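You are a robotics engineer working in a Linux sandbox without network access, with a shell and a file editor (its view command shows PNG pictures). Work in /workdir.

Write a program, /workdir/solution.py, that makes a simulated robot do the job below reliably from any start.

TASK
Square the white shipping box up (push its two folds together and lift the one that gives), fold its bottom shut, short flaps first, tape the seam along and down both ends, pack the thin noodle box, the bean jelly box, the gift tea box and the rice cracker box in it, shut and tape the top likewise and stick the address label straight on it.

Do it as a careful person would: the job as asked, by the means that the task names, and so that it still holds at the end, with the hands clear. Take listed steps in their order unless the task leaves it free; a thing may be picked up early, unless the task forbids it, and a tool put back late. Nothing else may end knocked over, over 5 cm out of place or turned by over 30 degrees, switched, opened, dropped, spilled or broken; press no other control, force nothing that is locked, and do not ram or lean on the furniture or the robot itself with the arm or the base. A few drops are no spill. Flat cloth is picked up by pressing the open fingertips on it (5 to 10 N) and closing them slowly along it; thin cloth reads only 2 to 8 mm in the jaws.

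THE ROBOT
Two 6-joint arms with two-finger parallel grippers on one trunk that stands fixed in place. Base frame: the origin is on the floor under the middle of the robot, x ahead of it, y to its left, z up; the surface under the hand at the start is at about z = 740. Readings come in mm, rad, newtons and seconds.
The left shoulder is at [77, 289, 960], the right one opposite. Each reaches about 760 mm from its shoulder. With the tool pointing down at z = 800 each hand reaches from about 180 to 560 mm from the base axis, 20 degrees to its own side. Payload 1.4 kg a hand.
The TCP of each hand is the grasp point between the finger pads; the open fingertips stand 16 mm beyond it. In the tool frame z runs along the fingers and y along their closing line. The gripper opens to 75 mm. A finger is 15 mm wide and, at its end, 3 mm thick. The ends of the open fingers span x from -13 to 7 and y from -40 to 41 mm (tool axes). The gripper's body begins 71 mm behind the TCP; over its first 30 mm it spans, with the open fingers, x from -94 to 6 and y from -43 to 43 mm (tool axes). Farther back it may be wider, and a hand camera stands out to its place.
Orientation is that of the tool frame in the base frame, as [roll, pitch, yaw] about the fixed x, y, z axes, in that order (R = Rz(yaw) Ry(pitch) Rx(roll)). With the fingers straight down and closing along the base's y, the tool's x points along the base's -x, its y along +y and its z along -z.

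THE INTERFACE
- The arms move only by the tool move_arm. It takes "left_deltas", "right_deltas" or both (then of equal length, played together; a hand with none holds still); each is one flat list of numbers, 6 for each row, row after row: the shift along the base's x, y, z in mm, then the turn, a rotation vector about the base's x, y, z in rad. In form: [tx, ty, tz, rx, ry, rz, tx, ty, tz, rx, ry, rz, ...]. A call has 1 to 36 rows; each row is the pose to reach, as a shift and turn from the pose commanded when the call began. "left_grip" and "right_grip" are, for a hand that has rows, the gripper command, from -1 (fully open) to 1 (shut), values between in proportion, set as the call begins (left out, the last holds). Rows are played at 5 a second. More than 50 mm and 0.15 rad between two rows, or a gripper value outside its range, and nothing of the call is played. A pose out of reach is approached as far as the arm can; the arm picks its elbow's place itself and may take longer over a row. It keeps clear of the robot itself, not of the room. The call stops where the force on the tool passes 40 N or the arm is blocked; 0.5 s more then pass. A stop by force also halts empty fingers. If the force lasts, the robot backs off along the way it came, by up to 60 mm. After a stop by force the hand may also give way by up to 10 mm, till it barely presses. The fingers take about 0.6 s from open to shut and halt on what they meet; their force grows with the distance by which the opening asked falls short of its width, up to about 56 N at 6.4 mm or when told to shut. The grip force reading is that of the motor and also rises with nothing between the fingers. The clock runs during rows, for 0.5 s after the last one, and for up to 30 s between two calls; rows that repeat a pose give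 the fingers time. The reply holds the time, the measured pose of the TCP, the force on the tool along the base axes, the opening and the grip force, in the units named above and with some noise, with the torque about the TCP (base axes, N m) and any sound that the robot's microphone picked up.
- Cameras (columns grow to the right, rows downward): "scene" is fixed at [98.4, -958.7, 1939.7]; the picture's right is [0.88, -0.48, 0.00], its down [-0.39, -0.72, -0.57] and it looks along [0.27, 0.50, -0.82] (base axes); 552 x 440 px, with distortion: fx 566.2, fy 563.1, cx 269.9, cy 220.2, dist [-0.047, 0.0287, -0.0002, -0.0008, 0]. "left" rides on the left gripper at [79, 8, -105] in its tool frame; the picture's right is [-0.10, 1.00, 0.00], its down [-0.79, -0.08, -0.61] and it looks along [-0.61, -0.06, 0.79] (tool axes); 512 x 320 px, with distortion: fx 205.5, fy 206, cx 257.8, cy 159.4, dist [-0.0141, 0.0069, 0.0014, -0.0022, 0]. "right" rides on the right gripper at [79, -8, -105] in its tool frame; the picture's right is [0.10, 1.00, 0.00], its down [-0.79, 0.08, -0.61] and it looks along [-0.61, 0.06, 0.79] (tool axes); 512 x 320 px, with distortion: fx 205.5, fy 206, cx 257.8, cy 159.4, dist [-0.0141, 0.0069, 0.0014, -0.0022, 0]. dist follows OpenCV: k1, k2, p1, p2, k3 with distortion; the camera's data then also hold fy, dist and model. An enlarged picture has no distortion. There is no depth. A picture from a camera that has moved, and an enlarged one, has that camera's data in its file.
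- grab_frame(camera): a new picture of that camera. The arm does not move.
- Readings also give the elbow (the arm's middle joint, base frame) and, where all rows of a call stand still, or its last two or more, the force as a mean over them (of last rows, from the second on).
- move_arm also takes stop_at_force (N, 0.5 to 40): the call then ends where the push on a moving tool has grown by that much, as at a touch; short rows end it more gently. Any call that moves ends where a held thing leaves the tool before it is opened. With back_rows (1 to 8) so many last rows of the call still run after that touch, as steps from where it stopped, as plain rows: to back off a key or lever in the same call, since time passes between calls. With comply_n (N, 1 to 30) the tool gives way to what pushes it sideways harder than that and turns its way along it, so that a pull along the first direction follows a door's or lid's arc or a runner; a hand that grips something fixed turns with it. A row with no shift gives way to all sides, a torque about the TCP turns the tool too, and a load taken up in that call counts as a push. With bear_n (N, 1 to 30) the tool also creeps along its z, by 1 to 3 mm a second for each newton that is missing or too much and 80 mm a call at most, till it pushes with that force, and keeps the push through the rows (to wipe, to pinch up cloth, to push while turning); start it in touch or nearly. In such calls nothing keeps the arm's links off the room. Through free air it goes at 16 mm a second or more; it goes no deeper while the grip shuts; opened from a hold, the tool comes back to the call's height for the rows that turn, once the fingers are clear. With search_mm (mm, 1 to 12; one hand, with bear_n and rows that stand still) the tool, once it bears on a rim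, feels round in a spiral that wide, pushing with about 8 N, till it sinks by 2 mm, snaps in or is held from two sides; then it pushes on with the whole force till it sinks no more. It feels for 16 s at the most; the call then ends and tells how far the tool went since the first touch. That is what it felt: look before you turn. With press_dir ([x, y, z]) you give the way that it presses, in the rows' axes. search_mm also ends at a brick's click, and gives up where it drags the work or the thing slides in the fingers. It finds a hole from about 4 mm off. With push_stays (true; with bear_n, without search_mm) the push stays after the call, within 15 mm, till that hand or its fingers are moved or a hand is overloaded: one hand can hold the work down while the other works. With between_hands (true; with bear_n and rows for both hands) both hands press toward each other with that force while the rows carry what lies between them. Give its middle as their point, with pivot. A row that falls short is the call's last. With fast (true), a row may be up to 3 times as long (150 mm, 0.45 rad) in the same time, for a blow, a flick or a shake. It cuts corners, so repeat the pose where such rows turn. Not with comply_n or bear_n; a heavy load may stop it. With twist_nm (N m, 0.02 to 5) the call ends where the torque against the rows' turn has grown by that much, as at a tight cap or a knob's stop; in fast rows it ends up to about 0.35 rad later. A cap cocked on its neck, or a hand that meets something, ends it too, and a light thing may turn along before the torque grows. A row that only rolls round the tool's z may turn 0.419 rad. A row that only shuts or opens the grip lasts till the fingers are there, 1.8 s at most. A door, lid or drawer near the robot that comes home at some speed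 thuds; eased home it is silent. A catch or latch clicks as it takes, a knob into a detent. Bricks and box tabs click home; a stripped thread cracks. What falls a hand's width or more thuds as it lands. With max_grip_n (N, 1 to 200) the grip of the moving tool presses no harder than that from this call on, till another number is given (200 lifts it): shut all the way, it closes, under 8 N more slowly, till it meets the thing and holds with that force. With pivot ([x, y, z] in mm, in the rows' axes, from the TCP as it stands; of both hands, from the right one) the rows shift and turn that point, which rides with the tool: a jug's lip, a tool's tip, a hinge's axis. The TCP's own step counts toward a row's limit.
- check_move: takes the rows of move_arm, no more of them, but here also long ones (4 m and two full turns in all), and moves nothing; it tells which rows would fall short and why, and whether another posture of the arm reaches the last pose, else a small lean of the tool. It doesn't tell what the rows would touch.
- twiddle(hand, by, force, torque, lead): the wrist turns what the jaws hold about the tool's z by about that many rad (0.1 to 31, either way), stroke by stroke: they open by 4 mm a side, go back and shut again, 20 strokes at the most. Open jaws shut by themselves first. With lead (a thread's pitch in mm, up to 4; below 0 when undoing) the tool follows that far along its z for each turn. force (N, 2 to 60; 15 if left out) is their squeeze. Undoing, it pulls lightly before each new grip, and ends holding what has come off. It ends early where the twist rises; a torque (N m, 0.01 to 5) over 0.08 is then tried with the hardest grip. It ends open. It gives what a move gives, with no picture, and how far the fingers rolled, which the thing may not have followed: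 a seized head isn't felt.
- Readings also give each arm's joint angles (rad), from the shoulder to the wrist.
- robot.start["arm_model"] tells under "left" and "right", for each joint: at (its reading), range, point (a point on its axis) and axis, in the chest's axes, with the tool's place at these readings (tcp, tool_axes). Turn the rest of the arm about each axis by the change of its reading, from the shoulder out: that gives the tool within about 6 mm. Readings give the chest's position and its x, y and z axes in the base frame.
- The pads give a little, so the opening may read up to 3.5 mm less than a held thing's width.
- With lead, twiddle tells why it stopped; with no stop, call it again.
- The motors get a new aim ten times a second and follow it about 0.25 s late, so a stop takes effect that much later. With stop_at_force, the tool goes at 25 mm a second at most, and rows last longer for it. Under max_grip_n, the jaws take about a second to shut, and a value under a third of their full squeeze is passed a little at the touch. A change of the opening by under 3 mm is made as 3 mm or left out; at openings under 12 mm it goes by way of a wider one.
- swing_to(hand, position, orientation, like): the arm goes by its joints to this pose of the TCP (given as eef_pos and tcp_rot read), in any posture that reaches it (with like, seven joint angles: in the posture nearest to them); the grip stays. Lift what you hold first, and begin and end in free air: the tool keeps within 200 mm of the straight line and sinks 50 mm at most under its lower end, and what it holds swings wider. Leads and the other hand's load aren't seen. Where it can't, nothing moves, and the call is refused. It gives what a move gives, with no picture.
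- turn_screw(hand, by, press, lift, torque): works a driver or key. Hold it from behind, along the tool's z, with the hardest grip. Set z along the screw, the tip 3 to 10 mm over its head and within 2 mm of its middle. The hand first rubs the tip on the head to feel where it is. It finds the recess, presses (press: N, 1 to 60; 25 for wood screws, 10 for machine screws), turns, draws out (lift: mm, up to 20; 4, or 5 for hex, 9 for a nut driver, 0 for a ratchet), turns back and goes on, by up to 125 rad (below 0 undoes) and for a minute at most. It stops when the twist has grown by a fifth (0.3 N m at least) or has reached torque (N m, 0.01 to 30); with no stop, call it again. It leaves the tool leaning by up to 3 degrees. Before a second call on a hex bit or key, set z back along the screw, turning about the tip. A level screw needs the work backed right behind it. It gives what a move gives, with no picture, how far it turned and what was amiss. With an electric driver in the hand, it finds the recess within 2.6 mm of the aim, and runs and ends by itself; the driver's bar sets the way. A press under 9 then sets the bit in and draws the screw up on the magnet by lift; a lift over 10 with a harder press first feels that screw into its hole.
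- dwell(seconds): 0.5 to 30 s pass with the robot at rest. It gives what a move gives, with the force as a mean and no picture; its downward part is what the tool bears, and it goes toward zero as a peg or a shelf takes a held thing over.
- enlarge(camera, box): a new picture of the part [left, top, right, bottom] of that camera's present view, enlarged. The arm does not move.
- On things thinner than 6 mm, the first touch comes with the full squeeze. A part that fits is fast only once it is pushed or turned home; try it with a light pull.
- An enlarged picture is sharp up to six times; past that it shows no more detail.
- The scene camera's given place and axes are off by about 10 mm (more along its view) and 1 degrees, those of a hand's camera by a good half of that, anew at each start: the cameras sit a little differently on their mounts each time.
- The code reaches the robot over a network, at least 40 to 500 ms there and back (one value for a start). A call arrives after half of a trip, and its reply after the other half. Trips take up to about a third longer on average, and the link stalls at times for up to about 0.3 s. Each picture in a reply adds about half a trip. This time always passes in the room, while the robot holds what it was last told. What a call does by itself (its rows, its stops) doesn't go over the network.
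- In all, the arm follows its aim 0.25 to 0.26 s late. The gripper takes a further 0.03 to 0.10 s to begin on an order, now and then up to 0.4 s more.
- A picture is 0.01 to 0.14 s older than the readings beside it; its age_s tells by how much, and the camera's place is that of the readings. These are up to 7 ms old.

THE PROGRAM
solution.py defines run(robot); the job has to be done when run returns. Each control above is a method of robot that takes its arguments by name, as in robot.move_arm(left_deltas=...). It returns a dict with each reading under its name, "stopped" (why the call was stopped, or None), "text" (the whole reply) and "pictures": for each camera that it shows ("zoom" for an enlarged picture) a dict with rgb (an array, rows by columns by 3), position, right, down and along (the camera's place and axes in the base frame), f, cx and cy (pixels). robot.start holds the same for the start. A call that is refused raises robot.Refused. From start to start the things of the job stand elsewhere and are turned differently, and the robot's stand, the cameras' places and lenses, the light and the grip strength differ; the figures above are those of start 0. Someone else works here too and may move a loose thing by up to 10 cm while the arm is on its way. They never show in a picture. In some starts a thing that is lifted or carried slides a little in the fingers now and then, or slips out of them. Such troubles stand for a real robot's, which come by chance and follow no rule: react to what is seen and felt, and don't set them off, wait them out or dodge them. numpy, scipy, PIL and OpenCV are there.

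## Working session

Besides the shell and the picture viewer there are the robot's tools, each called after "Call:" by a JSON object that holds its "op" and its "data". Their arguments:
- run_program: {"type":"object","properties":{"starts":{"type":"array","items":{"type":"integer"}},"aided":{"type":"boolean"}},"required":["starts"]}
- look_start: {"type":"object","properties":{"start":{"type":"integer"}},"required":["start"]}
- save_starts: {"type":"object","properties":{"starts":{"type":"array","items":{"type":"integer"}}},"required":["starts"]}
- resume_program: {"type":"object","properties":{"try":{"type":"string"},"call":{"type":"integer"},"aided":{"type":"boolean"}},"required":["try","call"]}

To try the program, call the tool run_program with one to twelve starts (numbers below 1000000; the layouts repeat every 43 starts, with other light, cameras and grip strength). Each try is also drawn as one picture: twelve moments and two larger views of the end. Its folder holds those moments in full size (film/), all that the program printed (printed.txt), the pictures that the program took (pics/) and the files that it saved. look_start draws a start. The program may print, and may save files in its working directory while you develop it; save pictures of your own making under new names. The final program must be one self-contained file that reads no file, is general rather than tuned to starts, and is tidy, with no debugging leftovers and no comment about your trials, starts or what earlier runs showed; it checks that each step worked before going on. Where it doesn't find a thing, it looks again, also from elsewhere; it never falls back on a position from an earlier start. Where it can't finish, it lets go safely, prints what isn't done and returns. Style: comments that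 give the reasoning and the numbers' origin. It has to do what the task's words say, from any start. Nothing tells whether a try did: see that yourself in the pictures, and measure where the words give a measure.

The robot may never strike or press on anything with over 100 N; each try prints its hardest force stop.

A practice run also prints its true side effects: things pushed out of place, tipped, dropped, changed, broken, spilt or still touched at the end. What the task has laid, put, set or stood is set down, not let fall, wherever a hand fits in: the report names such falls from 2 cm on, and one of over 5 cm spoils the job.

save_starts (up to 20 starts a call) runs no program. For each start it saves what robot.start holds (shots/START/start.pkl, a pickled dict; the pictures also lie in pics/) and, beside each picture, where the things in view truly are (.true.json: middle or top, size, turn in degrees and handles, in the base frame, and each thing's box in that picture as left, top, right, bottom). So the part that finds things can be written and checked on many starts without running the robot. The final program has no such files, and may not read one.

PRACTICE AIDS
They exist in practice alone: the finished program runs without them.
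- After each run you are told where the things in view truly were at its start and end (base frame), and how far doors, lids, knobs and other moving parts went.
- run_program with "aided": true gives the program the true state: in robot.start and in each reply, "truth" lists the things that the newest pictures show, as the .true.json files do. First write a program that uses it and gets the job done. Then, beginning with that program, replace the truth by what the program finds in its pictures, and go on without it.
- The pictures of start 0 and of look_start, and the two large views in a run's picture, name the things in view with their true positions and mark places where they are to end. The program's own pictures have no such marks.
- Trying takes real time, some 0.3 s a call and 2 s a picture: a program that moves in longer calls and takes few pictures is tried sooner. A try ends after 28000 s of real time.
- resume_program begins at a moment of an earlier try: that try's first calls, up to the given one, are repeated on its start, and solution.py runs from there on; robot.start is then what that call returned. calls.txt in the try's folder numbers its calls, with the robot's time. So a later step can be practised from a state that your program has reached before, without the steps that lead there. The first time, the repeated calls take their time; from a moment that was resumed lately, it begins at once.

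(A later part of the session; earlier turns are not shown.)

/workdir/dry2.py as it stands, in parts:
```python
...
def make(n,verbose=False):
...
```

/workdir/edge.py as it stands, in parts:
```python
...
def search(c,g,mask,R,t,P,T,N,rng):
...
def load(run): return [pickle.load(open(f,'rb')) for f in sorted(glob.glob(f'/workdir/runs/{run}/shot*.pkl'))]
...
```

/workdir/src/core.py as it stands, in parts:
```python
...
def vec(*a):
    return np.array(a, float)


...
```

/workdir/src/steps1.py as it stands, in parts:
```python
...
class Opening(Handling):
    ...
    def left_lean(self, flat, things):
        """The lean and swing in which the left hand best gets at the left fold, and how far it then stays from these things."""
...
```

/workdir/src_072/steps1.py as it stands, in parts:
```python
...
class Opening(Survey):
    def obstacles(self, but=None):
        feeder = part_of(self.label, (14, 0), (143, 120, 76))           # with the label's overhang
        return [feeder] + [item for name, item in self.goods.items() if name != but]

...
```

Call:
{"op": "run_program", "data": {"starts": [75,79,83,118,122,126], "aided": true}}

```text
start 75: the program ran to its end; ended at 1441 s after 794 calls; force stops 0; side effects: none; picture: runs/103_start75/film.png
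truly, at the start (base frame, mm): thin noodle box middle [593.0, 88.0, 754.0], turned 178.0 degrees; white shipping box inside top [340.0, -302.0, 828.0], turned -77.0 degrees; bean jelly box middle [354.0, -91.0, 755.0], turned -7.0 degrees; gift tea box middle [356.0, 0.0, 760.0], turned 4.0 degrees; rice cracker box middle [417.0, 161.0, 760.0], turned -101.0 degrees; address label middle [552.0, -61.0, 815.0], turned -128.0 degrees; white shipping box left wall middle [376.0, -258.0, 749.0], turned to 2.0 degrees (shut 90.0, open 0.0); white shipping box left bottom flap middle [288.0, -278.0, 749.0], turned to 0.0 degrees (shut 90.0, open 0.0); white shipping box front bottom flap middle [292.0, -313.0, 742.0], turned to 0.0 degrees (shut 90.0, open 0.0); white shipping box left top flap middle [464.0, -238.0, 749.0], turned to 0.0 degrees (shut 90.0, open 0.0); white shipping box front top flap middle [475.0, -272.0, 742.0], turned to 0.0 degrees (shut 90.0, open 0.0); white shipping box back wall middle [422.0, -458.0, 752.0], turned to 178.0 degrees (shut 90.0, open 0.0); white shipping box back bottom flap middle [330.0, -479.0, 752.0], turned to 0.0 degrees (shut 90.0, open 0.0); white shipping box back top flap middle [513.0, -437.0, 752.0], turned to 0.0 degrees (shut 90.0, open 0.0); label feeder middle [573.0, -77.0, 777.0], turned -128.0 degrees; blue tape gun middle [405.0, -661.0, 769.0], turned 17.0 degrees
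truly, at the end (base frame, mm): white shipping box middle [437.0, -363.0, 792.0], turned 176.0 degrees; address label middle [453.0, -234.0, 845.0], turned -92.0 degrees; blue tape gun middle [405.0, -661.0, 769.0], turned 17.0 degrees; white shipping box front top flap middle [439.0, -319.0, 843.0], turned to 90.1 degrees (shut 90.0, open 0.0); white shipping box right top flap middle [363.0, -270.0, 839.0], turned to 89.9 degrees (shut 90.0, open 0.0); white shipping box left top flap middle [520.0, -281.0, 839.0], turned to 89.9 degrees (shut 90.0, open 0.0); white shipping box right wall middle [320.0, -268.0, 792.0], turned to 89.2 degrees (shut 90.0, open 0.0); white shipping box back top flap middle [443.0, -232.0, 843.0], turned to 90.1 degrees (shut 90.0, open 0.0); white shipping box front bottom flap middle [439.0, -319.0, 742.0], turned to 90.0 degrees (shut 90.0, open 0.0); white shipping box right bottom flap middle [363.0, -270.0, 745.0], turned to 89.7 degrees (shut 90.0, open 0.0); box leaflet middle [707.0, -527.0, 873.0], turned -86.0 degrees; white shipping box left wall middle [563.0, -283.0, 792.0], turned to 89.2 degrees (shut 90.0, open 0.0); white shipping box back bottom flap middle [443.0, -232.0, 742.0], turned to 90.0 degrees (shut 90.0, open 0.0); white shipping box back wall middle [446.0, -189.0, 792.0], turned to 90.8 degrees (shut 90.0, open 0.0)
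truly, parts that move: white shipping box left wall turns from 90 (shut) to 0 (open) degrees: 2 at the start, 2 to 135 on the way, 89.2 at the end; white shipping box left bottom flap turns from 90 (shut) to 0 (open) degrees: 0 at the start, 0 to 104.2 on the way, 89.8 at the end; white shipping box front bottom flap turns from 90 (shut) to 0 (open) degrees: 0 at the start, -0.7 to 90.3 on the way, 90 at the end; white shipping box left top flap turns from 90 (shut) to 0 (open) degrees: 0 at the start, 0 to 102.4 on the way, 89.9 at the end; white shipping box front top flap turns from 90 (shut) to 0 (open) degrees: 0 at the start, -0.3 to 90.3 on the way, 90.1 at the end; white shipping box back wall turns from 90 (shut) to 0 (open) degrees: 178 at the start, 45 to 178 on the way, 90.8 at the end; white shipping box back bottom flap turns from 90 (shut) to 0 (open) degrees: 0 at the start, -0.6 to 90.3 on the way, 90 at the end; white shipping box back top flap turns from 90 (shut) to 0 (open) degrees: 0 at the start, -2.5 to 90.3 on the way, 90.1 at the end
Trouble with packing: stopped in row 5 (right hand): the held thing left the tool; the commanded pose is now the measured one

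start 79: the program ran to its end; ended at 1870 s after 881 calls; force stops 0; side effects: none; picture: runs/103_start79/film.png
truly, at the start (base frame, mm): white shipping box middle [390.0, -215.0, 742.0], turned -90.0 degrees; thin noodle box middle [458.0, 152.0, 754.0], turned -36.0 degrees; white shipping box inside top [345.0, -215.0, 828.0], turned -90.0 degrees; bean jelly box middle [335.0, -30.0, 755.0], turned 2.0 degrees; gift tea box middle [320.0, 48.0, 760.0], turned -2.0 degrees; rice cracker box middle [315.0, 130.0, 760.0], turned 1.0 degrees; address label middle [525.0, 0.0, 815.0], turned -90.0 degrees; white shipping box left wall middle [390.0, -180.0, 749.0], turned to 2.0 degrees (shut 90.0, open 0.0); white shipping box left bottom flap middle [300.0, -180.0, 749.0], turned to 0.0 degrees (shut 90.0, open 0.0); white shipping box front bottom flap middle [296.0, -215.0, 742.0], turned to 0.0 degrees (shut 90.0, open 0.0); white shipping box left top flap middle [480.0, -180.0, 749.0], turned to 0.0 degrees (shut 90.0, open 0.0); white shipping box front top flap middle [484.0, -215.0, 742.0], turned to 0.0 degrees (shut 90.0, open 0.0); white shipping box back wall middle [390.0, -385.0, 752.0], turned to 178.0 degrees (shut 90.0, open 0.0); white shipping box back bottom flap middle [296.0, -385.0, 752.0], turned to 0.0 degrees (shut 90.0, open 0.0); label feeder middle [551.0, 0.0, 777.0], turned -90.0 degrees; white shipping box back top flap middle [484.0, -385.0, 752.0], turned to 0.0 degrees (shut 90.0, open 0.0)
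truly, at the end (base frame, mm): white shipping box middle [436.0, -350.0, 792.0], turned 177.0 degrees; address label middle [448.0, -223.0, 845.0], turned -94.0 degrees; blue tape gun middle [423.0, -646.0, 769.0], turned 10.0 degrees; white shipping box front top flap middle [438.0, -307.0, 843.0], turned to 90.1 degrees (shut 90.0, open 0.0); white shipping box right top flap middle [362.0, -259.0, 839.0], turned to 89.8 degrees (shut 90.0, open 0.0); white shipping box left top flap middle [519.0, -268.0, 839.0], turned to 89.8 degrees (shut 90.0, open 0.0); white shipping box right wall middle [319.0, -256.0, 792.0], turned to 89.8 degrees (shut 90.0, open 0.0); white shipping box front bottom flap middle [438.0, -307.0, 742.0], turned to 90.0 degrees (shut 90.0, open 0.0); white shipping box back top flap middle [443.0, -220.0, 843.0], turned to 90.1 degrees (shut 90.0, open 0.0); white shipping box left wall middle [562.0, -270.0, 792.0], turned to 89.8 degrees (shut 90.0, open 0.0); white shipping box back wall middle [446.0, -177.0, 792.0], turned to 90.2 degrees (shut 90.0, open 0.0)
truly, parts that move: white shipping box left wall turns from 90 (shut) to 0 (open) degrees: 2 at the start, 2 to 135 on the way, 89.8 at the end; white shipping box left bottom flap turns from 90 (shut) to 0 (open) degrees: 0 at the start, 0 to 104.5 on the way, 89.7 at the end; white shipping box front bottom flap turns from 90 (shut) to 0 (open) degrees: 0 at the start, -0.7 to 90.3 on the way, 90 at the end; white shipping box left top flap turns from 90 (shut) to 0 (open) degrees: 0 at the start, 0 to 103.9 on the way, 89.8 at the end; white shipping box front top flap turns from 90 (shut) to 0 (open) degrees: 0 at the start, -1.1 to 90.3 on the way, 90.1 at the end; white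 shipping box back wall turns from 90 (shut) to 0 (open) degrees: 178 at the start, 45 to 178 on the way, 90.2 at the end; white shipping box back bottom flap turns from 90 (shut) to 0 (open) degrees: 0 at the start, 0 to 90.3 on the way, 90 at the end; white shipping box back top flap turns from 90 (shut) to 0 (open) degrees: 0 at the start, 0 to 90.3 on the way, 90.1 at the end

start 83: the program ran to its end; ended at 1654 s after 912 calls; force stops 0; side effects: none; picture: runs/103_start83/film.png
truly, at the start (base frame, mm): white shipping box middle [540.0, -304.0, 742.0], turned -84.0 degrees; thin noodle box middle [523.0, 163.0, 754.0], turned 98.0 degrees; white shipping box inside top [496.0, -308.0, 828.0], turned -84.0 degrees; bean jelly box middle [380.0, 151.0, 755.0], turned -169.0 degrees; gift tea box middle [468.0, -101.0, 760.0], turned 68.0 degrees; rice cracker box middle [386.0, 28.0, 760.0], turned -86.0 degrees; address label middle [617.0, 6.0, 815.0], turned -85.0 degrees; white shipping box left bottom flap middle [447.0, -278.0, 749.0], turned to 0.0 degrees (shut 90.0, open 0.0); white shipping box front bottom flap middle [447.0, -314.0, 742.0], turned to 0.0 degrees (shut 90.0, open 0.0); white shipping box left wall middle [536.0, -269.0, 749.0], turned to 2.0 degrees (shut 90.0, open 0.0); white shipping box back bottom flap middle [465.0, -483.0, 752.0], turned to 0.0 degrees (shut 90.0, open 0.0); white shipping box left top flap middle [626.0, -259.0, 749.0], turned to 0.0 degrees (shut 90.0, open 0.0); white shipping box front top flap middle [633.0, -294.0, 742.0], turned to 0.0 degrees (shut 90.0, open 0.0); white shipping box back wall middle [558.0, -473.0, 752.0], turned to 178.0 degrees (shut 90.0, open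 0.0)
truly, at the end (base frame, mm): white shipping box middle [434.0, -321.0, 792.0], turned 175.0 degrees; address label middle [451.0, -192.0, 845.0], turned -95.0 degrees; blue tape gun middle [502.0, -692.0, 769.0], turned 10.0 degrees; white shipping box front top flap middle [438.0, -278.0, 843.0], turned to 90.1 degrees (shut 90.0, open 0.0); white shipping box right top flap middle [364.0, -227.0, 839.0], turned to 89.9 degrees (shut 90.0, open 0.0); white shipping box left top flap middle [521.0, -242.0, 839.0], turned to 89.9 degrees (shut 90.0, open 0.0); white shipping box right wall middle [321.0, -223.0, 792.0], turned to 89.8 degrees (shut 90.0, open 0.0); white shipping box front bottom flap middle [438.0, -278.0, 742.0], turned to 90.0 degrees (shut 90.0, open 0.0); white shipping box back top flap middle [446.0, -191.0, 843.0], turned to 90.1 degrees (shut 90.0, open 0.0)
truly, parts that move: white shipping box left bottom flap turns from 90 (shut) to 0 (open) degrees: 0 at the start, 0 to 107.1 on the way, 89.7 at the end; white shipping box front bottom flap turns from 90 (shut) to 0 (open) degrees: 0 at the start, 0 to 90.3 on the way, 90 at the end; white shipping box left wall turns from 90 (shut) to 0 (open) degrees: 2 at the start, 2 to 135 on the way, 89.8 at the end; white shipping box back bottom flap turns from 90 (shut) to 0 (open) degrees: 0 at the start, 0 to 90.3 on the way, 90 at the end; white shipping box left top flap turns from 90 (shut) to 0 (open) degrees: 0 at the start, 0 to 103.1 on the way, 89.9 at the end; white shipping box front top flap turns from 90 (shut) to 0 (open) degrees: 0 at the start, -1.4 to 90.3 on the way, 90.1 at the end; white shipping box back wall turns from 90 (shut) to 0 (open) degrees: 178 at the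 start, 45 to 178 on the way, 90.2 at the end; white shipping box back top flap turns from 90 (shut) to 0 (open) degrees: 0 at the start, -0.4 to 90.3 on the way, 90.1 at the end
Trouble with squaring the box: the flat carton does not slide to the working place

start 118: the program ran to its end; ended at 1441 s after 789 calls; force stops 0; side effects: none; picture: runs/103_start118/film.png
truly, at the start (base frame, mm): thin noodle box middle [593.0, 88.0, 754.0], turned 178.0 degrees; white shipping box inside top [340.0, -302.0, 828.0], turned -77.0 degrees; bean jelly box middle [354.0, -91.0, 755.0], turned -7.0 degrees; gift tea box middle [356.0, 0.0, 760.0], turned 4.0 degrees; rice cracker box middle [417.0, 161.0, 760.0], turned -101.0 degrees; address label middle [552.0, -61.0, 815.0], turned -128.0 degrees; white shipping box left wall middle [376.0, -258.0, 749.0], turned to 2.0 degrees (shut 90.0, open 0.0); white shipping box left bottom flap middle [288.0, -278.0, 749.0], turned to 0.0 degrees (shut 90.0, open 0.0); white shipping box left top flap middle [464.0, -238.0, 749.0], turned to 0.0 degrees (shut 90.0, open 0.0); white shipping box front bottom flap middle [292.0, -313.0, 742.0], turned to 0.0 degrees (shut 90.0, open 0.0); white shipping box front top flap middle [475.0, -272.0, 742.0], turned to 0.0 degrees (shut 90.0, open 0.0); white shipping box back wall middle [422.0, -458.0, 752.0], turned to 178.0 degrees (shut 90.0, open 0.0); white shipping box back bottom flap middle [330.0, -479.0, 752.0], turned to 0.0 degrees (shut 90.0, open 0.0); white shipping box back top flap middle [513.0, -437.0, 752.0], turned to 0.0 degrees (shut 90.0, open 0.0); white shipping box right bottom flap middle [342.0, -512.0, 745.0], turned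 to -0.0 degrees (shut 90.0, open 0.0); label feeder middle [573.0, -77.0, 777.0], turned -128.0 degrees
truly, at the end (base frame, mm): white shipping box middle [434.0, -363.0, 792.0], turned 175.0 degrees; address label middle [453.0, -234.0, 845.0], turned -94.0 degrees; blue tape gun middle [401.0, -664.0, 769.0], turned 17.0 degrees; white shipping box front top flap middle [438.0, -320.0, 843.0], turned to 90.1 degrees (shut 90.0, open 0.0); white shipping box right top flap middle [363.0, -270.0, 839.0], turned to 89.9 degrees (shut 90.0, open 0.0); white shipping box left top flap middle [520.0, -283.0, 839.0], turned to 89.9 degrees (shut 90.0, open 0.0); white shipping box right wall middle [320.0, -266.0, 792.0], turned to 89.8 degrees (shut 90.0, open 0.0); white shipping box back top flap middle [445.0, -233.0, 843.0], turned to 90.1 degrees (shut 90.0, open 0.0); white shipping box front bottom flap middle [438.0, -320.0, 742.0], turned to 90.0 degrees (shut 90.0, open 0.0); box leaflet middle [707.0, -527.0, 873.0], turned -86.0 degrees; white shipping box left wall middle [563.0, -287.0, 792.0], turned to 89.8 degrees (shut 90.0, open 0.0); white shipping box back wall middle [448.0, -190.0, 792.0], turned to 90.2 degrees (shut 90.0, open 0.0)
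truly, parts that move: white shipping box left wall turns from 90 (shut) to 0 (open) degrees: 2 at the start, 2 to 135 on the way, 89.8 at the end; white shipping box left bottom flap turns from 90 (shut) to 0 (open) degrees: 0 at the start, 0 to 96 on the way, 89.7 at the end; white shipping box left top flap turns from 90 (shut) to 0 (open) degrees: 0 at the start, 0 to 102.3 on the way, 89.9 at the end; white shipping box front bottom flap turns from 90 (shut) to 0 (open) degrees: 0 at the start, 0 to 90.3 on the way, 90 at the end; white shipping box front top flap turns from 90 (shut) to 0 (open) degrees: 0 at the start, 0 to 90.3 on the way, 90.1 at the end; white shipping box back wall turns from 90 (shut) to 0 (open) degrees: 178 at the start, 45 to 178 on the way, 90.2 at the end; white shipping box back bottom flap turns from 90 (shut) to 0 (open) degrees: 0 at the start, -1.5 to 90.3 on the way, 90 at the end; white shipping box back top flap turns from 90 (shut) to 0 (open) degrees: 0 at the start, -1.6 to 90.3 on the way, 90.1 at the end

start 122: the program ran to its end; ended at 1758 s after 875 calls; force stops 0; side effects: none; picture: runs/103_start122/film.png
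truly, at the start (base frame, mm): white shipping box middle [390.0, -215.0, 742.0], turned -90.0 degrees; thin noodle box middle [458.0, 152.0, 754.0], turned -36.0 degrees; white shipping box inside top [345.0, -215.0, 828.0], turned -90.0 degrees; bean jelly box middle [335.0, -30.0, 755.0], turned 2.0 degrees; gift tea box middle [320.0, 48.0, 760.0], turned -2.0 degrees; rice cracker box middle [315.0, 130.0, 760.0], turned 1.0 degrees; address label middle [525.0, 0.0, 815.0], turned -90.0 degrees; white shipping box left bottom flap middle [300.0, -180.0, 749.0], turned to 0.0 degrees (shut 90.0, open 0.0); white shipping box front bottom flap middle [296.0, -215.0, 742.0], turned to 0.0 degrees (shut 90.0, open 0.0); white shipping box left wall middle [390.0, -180.0, 749.0], turned to 2.0 degrees (shut 90.0, open 0.0); white shipping box back bottom flap middle [296.0, -385.0, 752.0], turned to 0.0 degrees (shut 90.0, open 0.0); white shipping box back wall middle [390.0, -385.0, 752.0], turned to 178.0 degrees (shut 90.0, open 0.0); white shipping box right bottom flap middle [300.0, -420.0, 745.0], turned to -0.0 degrees (shut 90.0, open 0.0); white shipping box left top flap middle [480.0, -180.0, 749.0], turned to 0.0 degrees (shut 90.0, open 0.0); white shipping box front top flap middle [484.0, -215.0, 742.0], turned to 0.0 degrees (shut 90.0, open 0.0); white shipping box right wall middle [390.0, -420.0, 745.0], turned to 2.0 degrees (shut 90.0, open 0.0)
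truly, at the end (base frame, mm): white shipping box middle [435.0, -349.0, 792.0], turned 177.0 degrees; address label middle [444.0, -223.0, 845.0], turned -92.0 degrees; blue tape gun middle [424.0, -646.0, 769.0], turned 10.0 degrees; white shipping box front top flap middle [437.0, -306.0, 843.0], turned to 90.1 degrees (shut 90.0, open 0.0); white shipping box right top flap middle [360.0, -258.0, 839.0], turned to 89.9 degrees (shut 90.0, open 0.0); white shipping box right wall middle [317.0, -256.0, 792.0], turned to 89.2 degrees (shut 90.0, open 0.0); white shipping box front bottom flap middle [437.0, -306.0, 742.0], turned to 90.0 degrees (shut 90.0, open 0.0); white shipping box back top flap middle [440.0, -218.0, 843.0], turned to 90.1 degrees (shut 90.0, open 0.0); white shipping box back wall middle [442.0, -175.0, 792.0], turned to 90.8 degrees (shut 90.0, open 0.0)
truly, parts that move: white shipping box left bottom flap turns from 90 (shut) to 0 (open) degrees: 0 at the start, 0 to 99.8 on the way, 89.7 at the end; white shipping box front bottom flap turns from 90 (shut) to 0 (open) degrees: 0 at the start, -0.5 to 90.3 on the way, 90 at the end; white shipping box left wall turns from 90 (shut) to 0 (open) degrees: 2 at the start, 2 to 135 on the way, 89.2 at the end; white shipping box back bottom flap turns from 90 (shut) to 0 (open) degrees: 0 at the start, 0 to 90.3 on the way, 90 at the end; white shipping box back wall turns from 90 (shut) to 0 (open) degrees: 178 at the start, 45 to 178 on the way, 90.8 at the end; white shipping box right bottom flap turns from 90 (shut) to 0 (open) degrees: -0 at the start, -0.5 to 105.4 on the way, 89.7 at the end; white shipping box left top flap turns from 90 (shut) to 0 (open) degrees: 0 at the start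, 0 to 104.2 on the way, 89.9 at the end; white shipping box front top flap turns from 90 (shut) to 0 (open) degrees: 0 at the start, -0.9 to 90.3 on the way, 90.1 at the end
Trouble with standing it up: the carton does not stand up

start 126: the program ran to its end; ended at 1507 s after 766 calls; force stops 0; side effects: none; picture: runs/103_start126/film.png
truly, at the start (base frame, mm): white shipping box middle [540.0, -304.0, 742.0], turned -84.0 degrees; thin noodle box middle [523.0, 163.0, 754.0], turned 98.0 degrees; white shipping box inside top [496.0, -308.0, 828.0], turned -84.0 degrees; bean jelly box middle [380.0, 151.0, 755.0], turned -169.0 degrees; gift tea box middle [468.0, -101.0, 760.0], turned 68.0 degrees; rice cracker box middle [386.0, 28.0, 760.0], turned -86.0 degrees; address label middle [617.0, 6.0, 815.0], turned -85.0 degrees; white shipping box left bottom flap middle [447.0, -278.0, 749.0], turned to 0.0 degrees (shut 90.0, open 0.0); white shipping box front bottom flap middle [447.0, -314.0, 742.0], turned to 0.0 degrees (shut 90.0, open 0.0); white shipping box left wall middle [536.0, -269.0, 749.0], turned to 2.0 degrees (shut 90.0, open 0.0); white shipping box back bottom flap middle [465.0, -483.0, 752.0], turned to 0.0 degrees (shut 90.0, open 0.0); white shipping box right bottom flap middle [473.0, -517.0, 745.0], turned to -0.0 degrees (shut 90.0, open 0.0); white shipping box left top flap middle [626.0, -259.0, 749.0], turned to 0.0 degrees (shut 90.0, open 0.0); white shipping box back wall middle [558.0, -473.0, 752.0], turned to 178.0 degrees (shut 90.0, open 0.0); white shipping box front top flap middle [633.0, -294.0, 742.0], turned to 0.0 degrees (shut 90.0, open 0.0)
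truly, at the end (base frame, mm): white shipping box middle [427.0, -224.0, 742.0], turned -91.0 degrees; thin noodle box middle [523.0, 163.0, 754.0], turned 98.0 degrees; white shipping box inside top [383.0, -223.0, 828.0], turned -91.0 degrees; bean jelly box middle [380.0, 151.0, 755.0], turned -169.0 degrees; gift tea box middle [376.0, 229.0, 760.0], turned -1.0 degrees; rice cracker box middle [386.0, 28.0, 760.0], turned -86.0 degrees; address label middle [617.0, 6.0, 815.0], turned -85.0 degrees; blue tape gun middle [345.0, -718.0, 769.0], turned 9.0 degrees; white shipping box right bottom flap middle [335.0, -428.0, 745.0], turned to -0.1 degrees (shut 90.0, open 0.0); white shipping box right wall middle [425.0, -429.0, 745.0], turned to 2.0 degrees (shut 90.0, open 0.0); white shipping box back bottom flap middle [332.0, -393.0, 751.0], turned to 0.2 degrees (shut 90.0, open 0.0); white shipping box back wall middle [426.0, -394.0, 752.0], turned to 178.0 degrees (shut 90.0, open 0.0); white shipping box right top flap middle [515.0, -430.0, 745.0], turned to -0.0 degrees (shut 90.0, open 0.0); white shipping box back top flap middle [520.0, -395.0, 751.0], turned to 0.3 degrees (shut 90.0, open 0.0)
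truly, parts that move: white shipping box left bottom flap turns from 90 (shut) to 0 (open) degrees: 0 at the start, 0 to 0.3 on the way, 0.3 at the end; white shipping box front bottom flap turns from 90 (shut) to 0 (open) degrees: 0 at the start, 0 to 0.1 on the way, 0 at the end; white shipping box left wall turns from 90 (shut) to 0 (open) degrees: 2 at the start, 2 to 2 on the way, 2 at the end; white shipping box back bottom flap turns from 90 (shut) to 0 (open) degrees: 0 at the start, 0 to 0.2 on the way, 0.2 at the end; white shipping box right bottom flap turns from 90 (shut) to 0 (open) degrees: -0 at the start, -0.1 to -0 on the way, -0.1 at the end; white shipping box left top flap turns from 90 (shut) to 0 (open) degrees: 0 at the start, 0 to 0.3 on the way, 0.3 at the end; white shipping box back wall turns from 90 (shut) to 0 (open) degrees: 178 at the start, 178 to 178 on the way, 178 at the end; white shipping box front top flap turns from 90 (shut) to 0 (open) degrees: 0 at the start, 0 to 0 on the way, 0 at the end
Trouble with squaring the box: the flat carton does not open
Trouble with squaring the box: the flat carton does not open
Trouble with squaring the box: the flat carton does not open
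Trouble with squaring the box: the flat carton does not open
```

```bash
cd /workdir && cat lg.sh; grep -a "flat\|crease\|span\|two\|station\|FAILED" runs/103_start126/log.txt | grep -av "find" | cut -c1-170 | head -70
```

```text
#!/bin/bash
# lg.sh RUN 'regex' : matching log lines of all starts of a run
cd /workdir/runs; for d in $1*; do echo "--- $d"; grep -aE "$2" $d/log.txt | sed -e 's/np.int64//g; s/array//g; s/  */ /g' | cut -c1-${C:-170} | tail -${N:-60}; done
[53 100s] station [ 433. -265.  -90.] -44.22 ('gift tea box', (1, np.float64(-12.0), np.float64(-7.0), np.float64(0.0), np.float64(-0.0)), array([380., 230.,   0.]))
[76 162s] station [ 433. -235.  -90.] 19.13 False
[97 188s] station [ 433. -235.  -90.] 19.13 False
[97 188s] flat [ 549.1 -301.4  -83.4] [ 433. -235.  -90.]
[104 203s] station [ 433. -235.  -90.] 19.13 False
[104 203s] flat [ 531.7 -298.6  -84.2] [ 433. -235.  -90.]
[105 203s] two 1 175 [ 433. -320.  -90.]
[111 222s] flat [ 513.9 -274.9 -102.6] [ 433. -235.  -90.]
[112 222s] two 1 175 [ 433. -320.  -90.]
[118 240s] flat [ 514.8 -271.2 -104. ] [ 433. -235.  -90.]
[119 240s] two 1 175 [ 433. -320.  -90.]
[125 258s] station [ 433. -235.  -90.] 19.13 False
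[125 258s] flat [ 513.6 -268.9 -103.9] [ 433. -235.  -90.]
[126 258s] two 1 175 [ 433. -320.  -90.]
[132 277s] station [ 433. -235.  -90.] 19.13 False
[132 277s] flat [ 521.4 -266.5 -108.3] [ 433. -235.  -90.]
[133 277s] two 1 175 [ 433. -320.  -90.]
[139 296s] flat [ 518.5 -262.5 -107.6] [ 433. -235.  -90.]
[140 296s] two 1 175 [ 433. -320.  -90.]
[146 314s] station [ 433. -235.  -90.] 19.13 False
[146 314s] flat [ 515.9 -260.7 -106.6] [ 433. -235.  -90.]
[147 314s] two 1 175 [ 433. -320.  -90.]
[153 332s] station [ 433. -235.  -90.] 19.13 False
[153 332s] flat [ 512.2 -258.3 -105.4] [ 433. -235.  -90.]
[154 332s] two 1 175 [ 433. -320.  -90.]
[160 350s] station [ 433. -235.  -90.] 19.13 False
[160 350s] flat [ 510.3 -257.  -104.7] [ 433. -235.  -90.]
[161 350s] two 1 175 [ 433. -320.  -90.]
[167 368s] flat [ 508.9 -256.2 -104.3] [ 433. -235.  -90.]
[168 368s] two 1 175 [ 433. -320.  -90.]
[174 386s] flat [ 509.4 -256.3 -104.4] [ 433. -235.  -90.]
[175 386s] two 1 175 [ 433. -320.  -90.]
[181 404s] station [ 433. -235.  -90.] 19.13 False
[181 404s] flat [ 505.4 -254.7 -103.1] [ 433. -235.  -90.]
[182 404s] two 1 175 [ 433. -320.  -90.]
[188 422s] station [ 433. -235.  -90.] 19.13 False
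[188 422s] flat [ 448.4 -235.   -89.7] [ 433. -235.  -90.]
[197 436s] crease 750.1 4 0.18
[200 441s] span 313.9 0.0
[207 453s] station [ 433. -235.  -90.] 19.13 False
[207 453s] flat [ 447.7 -205.7  -90.8] [ 433. -235.  -90.]
[208 453s] two 1 175 [ 433. -320.  -90.]
[214 471s] flat [ 437.  -232.4  -90.4] [ 433. -235.  -90.]
[221 483s] crease 748.67 2 0.35
[224 489s] span 314.9 0.0
[231 500s] flat [ 437.  -207.7  -91.3] [ 433. -235.  -90.]
[232 500s] two 1 175 [ 433. -320.  -90.]
[238 518s] flat [ 435.4 -233.6  -90. ] [ 433. -235.  -90.]
[244 529s] crease 750.94 1 -0.43
[247 535s] span 316.98 0.0
[254 546s] flat [ 434.4 -217.7  -90.3] [ 433. -235.  -90.]
[255 546s] two 1 175 [ 433. -320.  -90.]
[261 562s] flat [ 436.7 -231.   -90.7] [ 433. -235.  -90.]
[268 574s] crease 749.53 2 -0.28
[271 580s] span 317.61 0.0
[278 592s] flat [ 436.7 -196.   -92. ] [ 433. -235.  -90.]
[279 592s] two 1 175 [ 433. -320.  -90.]
[285 608s] station [ 433. -235.  -90.] 19.13 False
[285 608s] flat [ 436.1 -231.3  -90. ] [ 433. -235.  -90.]
[292 620s] crease 748.17 2 -0.04
[295 626s] span 317.75 0.0
[302 637s] station [ 433. -235.  -90.] 19.13 False
[302 637s] flat [ 438.  -196.4  -91.5] [ 433. -235.  -90.]
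[303 637s] two 1 175 [ 433. -320.  -90.]
[309 654s] flat [ 436.7 -229.8  -90. ] [ 433. -235.  -90.]
[316 667s] crease 751.58 2 0.24
[319 672s] span 316.71 0.0
FAILED Trouble('the flat carton does not open') attempt:312 square:212
[329 686s] flat [ 436.9 -225.7  -89.9] [ 433. -235.  -90.]
[335 697s] crease 750.49 1 -0.24
```

```bash
cd /workdir && grep -a "flat\|crease\|span\|two\|station\|FAILED" runs/103_start83/log.txt | grep -av "find" | cut -c1-170 | head -70
```

```text
[53 88s] station [ 433. -265.  -90.] -43.87 ('gift tea box', (1, np.float64(-12.0), np.float64(-7.0), np.float64(0.0), np.float64(-0.0)), array([400., 230.,   0.]))
[77 145s] station [ 433. -235.  -90.] 19.06 False
[100 168s] flat [ 549.5 -302.   -83.6] [ 433. -235.  -90.]
[107 182s] flat [ 529.8 -297.3  -84.7] [ 433. -235.  -90.]
[108 182s] two 1 175 [ 433. -320.  -90.]
[114 198s] flat [ 515.1 -275.2 -101.8] [ 433. -235.  -90.]
[115 198s] two 1 175 [ 433. -320.  -90.]
[121 215s] flat [ 515.9 -269.5 -104.5] [ 433. -235.  -90.]
[122 215s] two 1 175 [ 433. -320.  -90.]
[128 231s] flat [ 515.4 -268.3 -104.7] [ 433. -235.  -90.]
[129 231s] two 1 175 [ 433. -320.  -90.]
[135 248s] flat [ 515.  -267.3 -104.7] [ 433. -235.  -90.]
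[136 248s] two 1 175 [ 433. -320.  -90.]
[142 264s] flat [ 514.7 -265.6 -104.9] [ 433. -235.  -90.]
[143 264s] two 1 175 [ 433. -320.  -90.]
[149 280s] flat [ 513.5 -264.8 -104.5] [ 433. -235.  -90.]
[150 280s] two 1 175 [ 433. -320.  -90.]
[156 296s] flat [ 512.5 -263.8 -104.4] [ 433. -235.  -90.]
[157 296s] two 1 175 [ 433. -320.  -90.]
[163 313s] flat [ 511.7 -263.5 -104.2] [ 433. -235.  -90.]
[164 313s] two 1 175 [ 433. -320.  -90.]
[170 329s] flat [ 510.7 -261.3 -104.2] [ 433. -235.  -90.]
[171 329s] two 1 175 [ 433. -320.  -90.]
[177 345s] station [ 433. -235.  -90.] 19.06 False
[177 345s] flat [ 507.8 -259.6 -103.4] [ 433. -235.  -90.]
[178 345s] two 1 175 [ 433. -320.  -90.]
[184 362s] flat [ 504.3 -257.5 -102.4] [ 433. -235.  -90.]
[185 362s] two 1 175 [ 433. -320.  -90.]
[191 377s] flat [ 453.4 -235.8  -90.8] [ 433. -235.  -90.]
[192 377s] two 1 175 [ 433. -320.  -90.]
[198 393s] flat [ 450.8 -235.   -90.4] [ 433. -235.  -90.]
[199 393s] two 1 175 [ 433. -320.  -90.]
[205 407s] station [ 433. -235.  -90.] 19.06 False
[205 407s] flat [ 450.2 -233.3  -90.8] [ 433. -235.  -90.]
[206 407s] two 1 175 [ 433. -320.  -90.]
FAILED Trouble('the flat carton does not slide to the working place') attempt:312 square:207 lay_out:133
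[219 431s] flat [ 448.8 -232.4  -90.8] [ 433. -235.  -90.]
[231 445s] crease 750.08 7 -0.15
[235 455s] span 406.52 13.61
```

```bash
cd /workdir && awk '$1>=105 && $1<=116 || ($1>=182 && $1<=187) || ($1>=214 && $1<=228)' runs/103_start126/moves.txt | sed 's/  */ /g' | cut -c1-230; echo; awk '$1>=219 && $1<=236' runs/103_start83/moves.txt | sed 's/  */ /g' | cut -c1-230; python3 - <<'E'
import sys; sys.path.insert(0,'/workdir')
from dry2 import *
for r in (126,83):
    b=make(40); d=pickle.load(open(f'/workdir/runs/103_start{r}/s1.ck','rb')); b.goods,b.label,b.arm=d['goods'],d['label'],d['arm']
    print(r,b.left_lean(vec(437,-232,-90),b.obstacles()),b.left_lean(vec(449,-232,-90),b.obstacles()),np.degrees(b.arm['left'].error[:8]),b.arm['left'].error[8:])
E
sed -n 98,113p src/core.py
```

```text
106 210.3 drag:185 l tip=[ 513.3 -199.8 876.3] d=[-2.6 1.8 -2. ] F=[-7.4 10. -1.2] g=75.0 r tip=[ 557.2 -555.5 875.2] d=[-0.8 1.3 -0.3] F=[ 0.4 -0.4 -0.4] g=74.8 
107 212.1 drag:186 l tip=[ 521.9 -210.8 780.3] d=[-0.6 -1.1 0.8] F=[-9.7 11.7 1.1] g=75.0 r tip=[ 557.1 -559.4 788. ] d=[-0.5 -1.6 4.2] F=[-1. 0.3 0.1] g=74.8 
108 217.5 drag:187 l tip=[ 431.4 -143.3 794.7] d=[-1.7 1.7 -3.6] F=[ 0.9 -1. -1. ] g=75.0 r tip=[ 431.8 -494.6 800.2] d=[-0.8 0.6 -3.5] F=[-3.8 1.3 -0.2] g=74.8 
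109 222.1 rest:72 l tip=[ 339.7 344.4 1109.8] d=[-0. 0.1 0.5] F=[1.1 1. 0.8] g=0.0 r tip=[ 364.7 -564.1 1037.7] d=[-0.4 -1.1 -3.1] F=[ 0. -0.3 -1.4] g=0.0 
113 229.0 drag:185 l tip=[ 530.2 -187.4 879.4] d=[-4. -0.5 0.2] F=[ 3. -3.7 -0.5] g=74.8 r tip=[ 441. -519. 875.2] d=[1.4 0.6 1.5] F=[-1.9 0. 0. ] g=75.0 
114 230.5 drag:186 l tip=[ 534.9 -188.8 783.7] d=[ 0.7 -1.8 4.1] F=[ 1. -2. 1.8] g=74.8 r tip=[ 458.5 -527.5 784.3] d=[1.4 1.8 0. ] F=[-9.7 5.4 0.5] g=75.0 
115 235.5 drag:187 l tip=[ 431.5 -144.2 792.6] d=[-1.7 1.1 -6.5] F=[-0.3 1.1 -1.6] g=74.8 r tip=[ 431.5 -495.3 799. ] d=[-1.1 0.5 -4.6] F=[ 0.3 -0.5 -1.5] g=75.0 
116 240.1 rest:72 l tip=[ 342.3 344.5 1106.6] d=[ 1.9 0.3 -1.9] F=[-1.4 -0.2 -3.6] g=0.0 r tip=[ 365.8 -565.4 1039.8] d=[ 0.7 -2.5 -1.2] F=[1.1 0. 1.6] g=0.0 
183 410.5 drag:185 l tip=[ 512. -152.8 876. ] d=[ 0.5 0.1 -2.3] F=[-0.1 0.2 0.4] g=74.8 r tip=[ 446.6 -508.6 873.9] d=[-0.2 -0.6 -0.4] F=[-2.1 0.7 0.7] g=74.5 
184 412.1 drag:186 l tip=[ 521.5 -166.9 780.8] d=[-3.7 0.7 1.6] F=[-8. 8.1 0.4] g=74.8 r tip=[ 448.6 -509.2 785.4] d=[ 2. -0.4 0.9] F=[-6.7 2.9 0.2] g=74.5 
185 416.9 drag:187 l tip=[ 430.8 -142. 791.1] d=[-1.6 3.2 -7.4] F=[-4.1 5.9 0.3] g=74.8 r tip=[ 432.2 -493.7 798.6] d=[-0.8 1.6 -5.2] F=[-0.9 -0.1 -0.7] g=74.5 
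186 421.5 rest:72 l tip=[ 341.8 343.9 1109.4] d=[ 1.6 -0. 0.2] F=[ 1.7 -0.3 1.5] g=0.0 r tip=[ 365.9 -565.8 1037.7] d=[ 1. -2.3 -3.5] F=[ 1.1 -1. 0.7] g=0.0 
216 477.5 at_folds:152 l tip=[436. -98. 837.3] d=[-2.8 1.6 0.4] F=[-10.6 7.7 -0.1] g=0.0 r tip=[ 433.9 -536.4 832.4] d=[-1.2 -1.7 -1.3] F=[ 0.7 -0.6 1. ] g=0.0 
217 478.8 at_folds:153 l tip=[437.6 -99. 764.2] d=[-0.3 0.7 4.5] F=[0. 0.8 1. ] g=0.0 r tip=[ 433.9 -535.9 761.8] d=[-0.7 -1.6 1.5] F=[ 0.7 -1.3 1.3] g=0.0 
218 480.4 crack_open:163 l tip=[435.4 -97.1 737.2] d=[ 0.9 -2.3 8.2] F=[0.8 1.1 3.5] g=0.0 r tip=[ 434.1 -535.9 741. ] d=[-0.3 -1.5 5.8] F=[-1.9 0.9 3.1] g=0.0 
219 481.5 crack_open:168 r tip=[ 430.8 -531.9 743.2] d=[-3.6 -0.7 -5.8] F=[ 2.6 -2.5 -1.4] g=0.0 
220 482.4 crack_open:168 r tip=[ 431.2 -532.2 746.8] d=[-3.4 -0.5 -6.7] F=[ 0.1 -0.3 -0.3] g=0.0 
221 483.4 crack_open:168 r tip=[ 431.8 -531.3 748.3] d=[-2.4 -0. -5.7] F=[ 0.2 -0.6 -1.4] g=0.0 
222 486.0 crack_open:174 l tip=[ 438.3 -125.7 744.7] d=[0.8 1.1 4.3] F=[-3.4 2.5 0.7] g=0.0 
223 487.4 crack_open:176 l tip=[ 438.2 -129.8 746.1] d=[6. 0.8 8.8] F=[ 7.3 -5.2 0.2] g=0.0 r tip=[ 431.1 -520.8 750.9] d=[ 1. -17.8 -5.5] F=[ 3.7 -5.6 -1.6] g=0.0 
224 488.9 crack_open:177 l tip=[ 430.5 -156.2 752.2] d=[ 3. -0.6 4.1] F=[-4.4 5.5 1.2] g=0.0 r tip=[ 423.2 -470.8 762.6] d=[-0.8 -1.7 -2.1] F=[ 0.5 -1. -0.1] g=0.0 
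226 491.0 crack_open:186 l tip=[ 434.9 -135.9 745.6] d=[ 1.2 -13.3 13.2] F=[ 3.4 -3.3 1. ] g=0.0 r tip=[ 429.9 -508. 770.2] d=[-2.1 2.9 -2.9] F=[-6.8 4. 1. ] g=0.0 
227 494.4 crack_open:187 l tip=[ 434.5 -106.8 824.2] d=[-2.7 -0.2 -5.6] F=[-3.6 1.5 -1. ] g=0.0 r tip=[ 417.9 -537.3 855. ] d=[ 0.3 1.1 -4.9] F=[ 4.4 -3.5 -0.4] g=0.0 
228 498.5 rest:72 l tip=[ 341.9 346.4 1110.1] d=[1.8 2.2 0.4] F=[ 0.3 -0.3 1. ] g=0.0 r tip=[ 364.6 -564.6 1038. ] d=[-0.4 -1.2 -2.7] F=[ 0.7 -1.4 0.1] g=0.0 

221 436.2 at_folds:152 l tip=[ 449.1 -100.1 834.9] d=[-1.1 -0.6 -1.1] F=[-11.8 8. -0.5] g=0.0 r tip=[ 447.2 -535.4 835. ] d=[ 2.6 -1.2 1.2] F=[ 8.8 -7.6 0.2] g=0.0 
222 437.4 at_folds:153 l tip=[ 450.6 -101.3 763.7] d=[-0.3 -1.7 3.3] F=[ 1.9 -1. 0.3] g=0.0 r tip=[ 445.8 -534.1 763.2] d=[ 0.6 -0. 2.2] F=[ 1.2 -1.8 0.4] g=0.0 
223 438.7 crack_open:163 l tip=[448.6 -96.1 740.3] d=[ 0.8 -2. 12.1] F=[-8.8 6.2 4.6] g=0.0 r tip=[ 445.7 -536.3 741.6] d=[ 0.6 -1.5 5.9] F=[-6.1 7.2 2.2] g=0.0 
224 439.7 crack_open:168 r tip=[ 444. -531.4 745. ] d=[-1. 0.1 -4.9] F=[ 1.6 -1.3 -2. ] g=0.0 
225 440.4 crack_open:168 r tip=[ 443.5 -531. 748.6] d=[-1.3 -0.2 -5.2] F=[-6.7 5.6 0.1] g=0.0 
226 441.2 crack_open:168 r tip=[ 445. -531.3 751.6] d=[ 0.1 0.1 -4.3] F=[ 6.4 -6.9 -2.5] g=0.0 
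227 441.9 crack_open:168 r tip=[ 444.5 -531.2 750.8] d=[-0.2 -0.2 -3.4] F=[-1.3 0.8 -0.8] g=0.0 
228 442.7 crack_open:168 r tip=[ 444.5 -531.2 750.8] d=[-0.1 -0.2 -2.8] F=[-0.7 0.6 0.7] g=0.0 
229 443.4 crack_open:168 r tip=[ 445.3 -531.8 751.3] d=[ 0.2 -0.4 -1.9] F=[-1.5 1.6 -0.6] g=0.0 
230 444.2 crack_open:168 r tip=[ 445.1 -531.6 751.1] d=[ 0.4 -0.3 -1.2] F=[ 2.9 -2.8 -1. ] g=0.0 
231 444.9 crack_open:168 r tip=[ 444.5 -531.1 750.2] d=[-0. 0.1 -1. ] F=[ 1.4 -2.1 0. ] g=0.0 
232 447.3 crack_open:174 l tip=[ 451.9 -117.7 742.9] d=[1.6 8.5 1. ] F=[-5.5 5.8 1.2] g=0.0 
233 448.6 crack_open:176 l tip=[ 451.2 -118.5 742.9] d=[ 6.9 11.3 7.1] F=[2.9 1.9 3.6] g=0.0 r tip=[ 446.1 -529.4 751.3] d=[ 4.6 -26.6 -2. ] F=[ 2.5 -8.4 -0.4] g=0.0 
234 449.9 crack_open:177 l tip=[ 451.1 -120.4 744.6] d=[11.8 34.1 -2.5] F=[0.5 9.7 3.7] g=0.0 r tip=[ 445.9 -526.8 752.1] d=[ 9.4 -55.6 -12.9] F=[ -1.1 -10.7 -0.7] g=0.0 
235 455.3 crack_open:181 l tip=[ 451.2 -118.3 741.9] d=[12.2 35.5 -4.3] F=[0.4 9.2 3.4] g=0.0 r tip=[ 445.6 -499.6 836.5] d=[ 8.3 -51.3 -6.4] F=[ 2.1 -10. 1.8] g=0.0 
126 ((30, 0), np.float64(19.421958926493048)) ((30, 0), 20) [ 0.2  1.2  0.3 -3.3  0.9 -4.1  0.  -1.7] [-0.4 -2.1  1.4 -1.2 -0.7 -3.6  0.  -0.  -0. ]
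83 ((30, 0), np.float64(19.65808191801371)) ((30, 0), 20) [ 0.2  0.7  0.4 -2.6  1.  -3.9 -0.2 -1.6] [ -0.5  -2.3   0.6  -0.2  -8.3 -12.   -0.   -0.   -0. ]

# ---------------------------------------------------------------- the arms

# The hand as balls in tool axes, measured in pictures of it: one finger with its pad at y = 0, and the rest.
FINGER = np.array([ball for z, back, thick in ((14, -5, 3), (5, -13, 6), (-8, -22, 11), (-22, -33, 15), (-36, -50, 20),
                                               (-50, -93, 25), (-62, -93, 25))
                   for y in {1.5, thick - 1.5} for ball in beads((back, y, z), (4, y, z), 1.5)])
PALM = np.array([ball for y in (-33, -11, 11, 33) for ball in beads((-88, y, -76), (-2, y, -76), 9)])
MOTOR = np.array(beads((-44, 0, -105), (-44, 0, -172), 29))
STALK = np.array(beads((-10, 0, -120), (75, 0, -120), 5) + [(84, 0, -120, 17)])
WRIST = vec(-44, 0, -166)                               # where the last two joints' axes meet


def hand_parts(pose, gap):
    finger = FINGER + [0, gap / 2, 0, 0]
    return [np.c_[pose[0] + part[:, :3] @ pose[1].T, part[:, 3]] for part in (finger, finger * [1, -1, 1, 1], PALM, MOTOR, STALK)]
```

```bash
cd /workdir && cat > t_cr.py <<'E'
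import glob,re,sys,numpy as np
num=lambda s:np.array([float(x) for x in s.split()])
for f in sorted(sum([glob.glob(f'/workdir/runs/{p}*/moves.txt') for p in sys.argv[1:]],[])):
    L=[l for l in open(f) if 'crack_open' in l]; out=[]; i=0
    P=lambda l,h:(lambda m:m and (num(m[1]),num(m[2])))(re.search(h+r' tip=\[(.*?)\] d=\[(.*?)\]',l))
    rows=[(l.split()[2],P(l,'l'),P(l,'r')) for l in L]
    for k,(w,l,r) in enumerate(rows):
        if w==rows[0][0]: z0=l[0][2]; x=l[0][0]; y=l[0][1]
        if l and not r and k+2<len(rows) and rows[k+1][1] and rows[k+1][2]:
            a=rows[k+2]; out.append(f"z0 {z0:.1f} h {l[0][2]-z0:.1f} d {l[1][2]:.1f} span {np.linalg.norm(a[1][0]-a[2][0]):.0f}")
    if out: print(f.split('/')[-2],f'{x:.0f},{y:.0f}',' | '.join(out[:5]))
E
python3 t_cr.py 09 103
```

```text
091_start100 422,-114 z0 738.2 h 2.9 d 1.0 span 405
091_start102 426,-85 z0 740.0 h 2.7 d 1.0 span 404
091_start103 411,-86 z0 740.7 h 2.0 d 0.7 span 405
091_start104 400,-87 z0 740.0 h 2.5 d 0.6 span 405
091_start86 396,-97 z0 739.4 h 3.9 d 1.6 span 402
091_start87 407,-88 z0 740.0 h 1.9 d 1.0 span 403
091_start90 415,-148 z0 738.0 h 3.8 d 0.7 span 407
091_start93 409,-148 z0 741.6 h 2.5 d 1.1 span 403
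091_start94 416,-116 z0 741.7 h 2.9 d 0.4 span 404
091_start96 400,-116 z0 740.3 h 7.4 d 4.5 span 404 | z0 739.4 h 3.0 d 1.1 span 405
091_start97 388,-128 z0 740.2 h 1.7 d -0.2 span 403
091_start98 406,-92 z0 739.9 h 2.7 d 0.4 span 405
097_start106 396,-102 z0 739.4 h 2.3 d 0.7 span 408
097_start107 424,-94 z0 738.8 h 3.9 d 1.8 span 403
097_start108 402,-90 z0 740.8 h 1.7 d 0.2 span 407
097_start110 409,-139 z0 739.1 h 3.1 d 0.8 span 409
097_start111 396,-89 z0 738.7 h 3.0 d 0.5 span 404
097_start114 397,-88 z0 739.6 h 3.1 d 0.5 span 402
097_start115 391,-84 z0 739.3 h 7.4 d 5.4 span 319 | z0 739.3 h 2.7 d 0.4 span 403
097_start134 440,-111 z0 742.9 h 5.8 d 3.9 span 403
097_start147 398,-89 z0 740.8 h 2.9 d 0.8 span 404
097_start152 401,-88 z0 739.6 h 3.3 d 1.3 span 408
097_start155 383,-102 z0 739.3 h 2.5 d 0.7 span 405
097_start159 436,-117 z0 739.6 h 6.0 d 4.4 span 408 | z0 740.5 h 6.8 d 4.5 span 313 | z0 740.1 h 2.0 d -0.0 span 405
103_start118 384,-168 z0 736.9 h 3.5 d -0.4 span 414
103_start122 389,-139 z0 741.0 h 2.2 d 0.7 span 410
103_start126 431,-93 z0 736.8 h 8.1 d 4.4 span 314 | z0 737.2 h 7.5 d 4.3 span 315 | z0 737.0 h 8.4 d 4.2 span 317 | z0 736.9 h 7.3 d 3.7 span 318 | z0 737.1 h 8.4 d 4.1 span 318
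103_start75 387,-171 z0 739.6 h 3.4 d 1.2 span 411
103_start79 384,-165 z0 740.5 h 7.2 d 4.4 span 307 | z0 740.0 h 7.4 d 5.2 span 308 | z0 739.8 h 6.7 d 5.2 span 308 | z0 740.1 h 7.4 d 5.2 span 309 | z0 739.4 h 3.6 d 1.0 span 406
103_start83 449,-96 z0 740.3 h 2.6 d 1.0 span 407
```

```bash
cd /workdir && cat > t_dr.py <<'E'
import glob,re,sys,numpy as np
np.set_printoptions(precision=0,suppress=True)
num=lambda s:np.array([float(x) for x in s.split()])
C=lambda p:np.r_[p[:2]+85*np.array([np.cos(np.radians(p[2])),np.sin(np.radians(p[2]))]),p[2]]
out=[]
for f in sorted(sum([glob.glob(f'/workdir/runs/{p}*/log.txt') for p in sys.argv[1:]],[])):
    prev=goal=None
    for l in open(f,errors='ignore'):
        m=re.search(r'\] flat \[(.*?)\]',l)
        if m:
            p=C(num(m[1]))
            if goal is not None and prev[0]<505: out.append((goal-prev,p-goal))
            prev,goal=p,None
        m=re.search(r'\] two .*?\[(.*?)\]',l)
        if m: goal=num(m[1])
for k in (0,1):
    print('axis',k,' '.join(f'{a[k]:.0f}:{b[k]:.0f}' for a,b in sorted(out,key=lambda o:o[0][k])))
E
python3 t_dr.py 091 097 103
```

```text
axis 0 -102:43 -73:38 -65:62 -62:61 -62:60 -62:61 -61:60 -61:60 -60:60 -60:62 -60:59 -60:59 -59:58 -59:57 -58:58 -58:57 -57:55 -57:19 -57:56 -56:55 -55:53 -55:53 -55:55 -53:25 -53:16 -53:19 -43:24 -41:13 -40:6 -38:21 -33:17 -29:9 -29:3 -28:18 -26:10 -25:15 -24:16 -23:11 -21:14 -19:17 -19:10 -18:11 -17:8 -17:16 -17:14 -16:15 -15:11 -14:8 -14:3 -12:8 -11:4 -10:6 -8:5 -7:7 -7:5 -6:5 -6:4 -5:3 -5:5 -4:3 -4:2 -4:3 -3:-4 -3:4 -3:9 -3:4 -3:3 -2:2 -2:3 -2:4 -2:3 -2:4 -2:2 -2:5 -2:4 -1:3 -1:10 -1:3 -1:3 -1:2 -1:3 -1:3 -1:0 -0:3 0:2 0:1 2:1 3:-0 4:-3 8:3 14:6 15:-3 17:1 17:-7 18:-5 19:1 28:-8 32:-7 61:-17 87:-18 104:-13
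axis 1 -177:39 -165:27 -160:11 -159:25 -153:24 -152:32 -131:23 -125:21 -121:19 -103:6 -90:16 -81:1 -77:13 -73:13 -73:5 -63:7 -57:2 -56:13 -55:2 -55:8 -54:4 -53:3 -48:-0 -48:5 -47:3 -44:12 -44:6 -44:6 -43:6 -43:8 -43:5 -41:-9 -41:5 -39:4 -39:13 -39:5 -37:4 -37:6 -35:10 -34:4 -33:2 -33:4 -32:11 -31:4 -31:5 -29:3 -28:9 -27:1 -27:4 -27:9 -27:3 -25:9 -24:9 -23:9 -23:1 -22:2 -22:6 -21:7 -19:9 -17:4 -13:-2 -13:-2 -13:3 -9:-10 -9:5 -5:2 -3:-6 -2:3 -0:2 0:-1 1:0 1:-1 6:-6 7:-5 9:-4 10:-7 13:-9 17:0 18:-13 19:-19 19:-17 19:-19 20:-19 21:-1 22:-20 22:-21 23:-18 24:-22 24:-22 26:-24 26:-26 27:-26 27:-24 28:-27 30:-28 31:-30 31:-27 32:-31 34:-31 38:-34 38:-32
```

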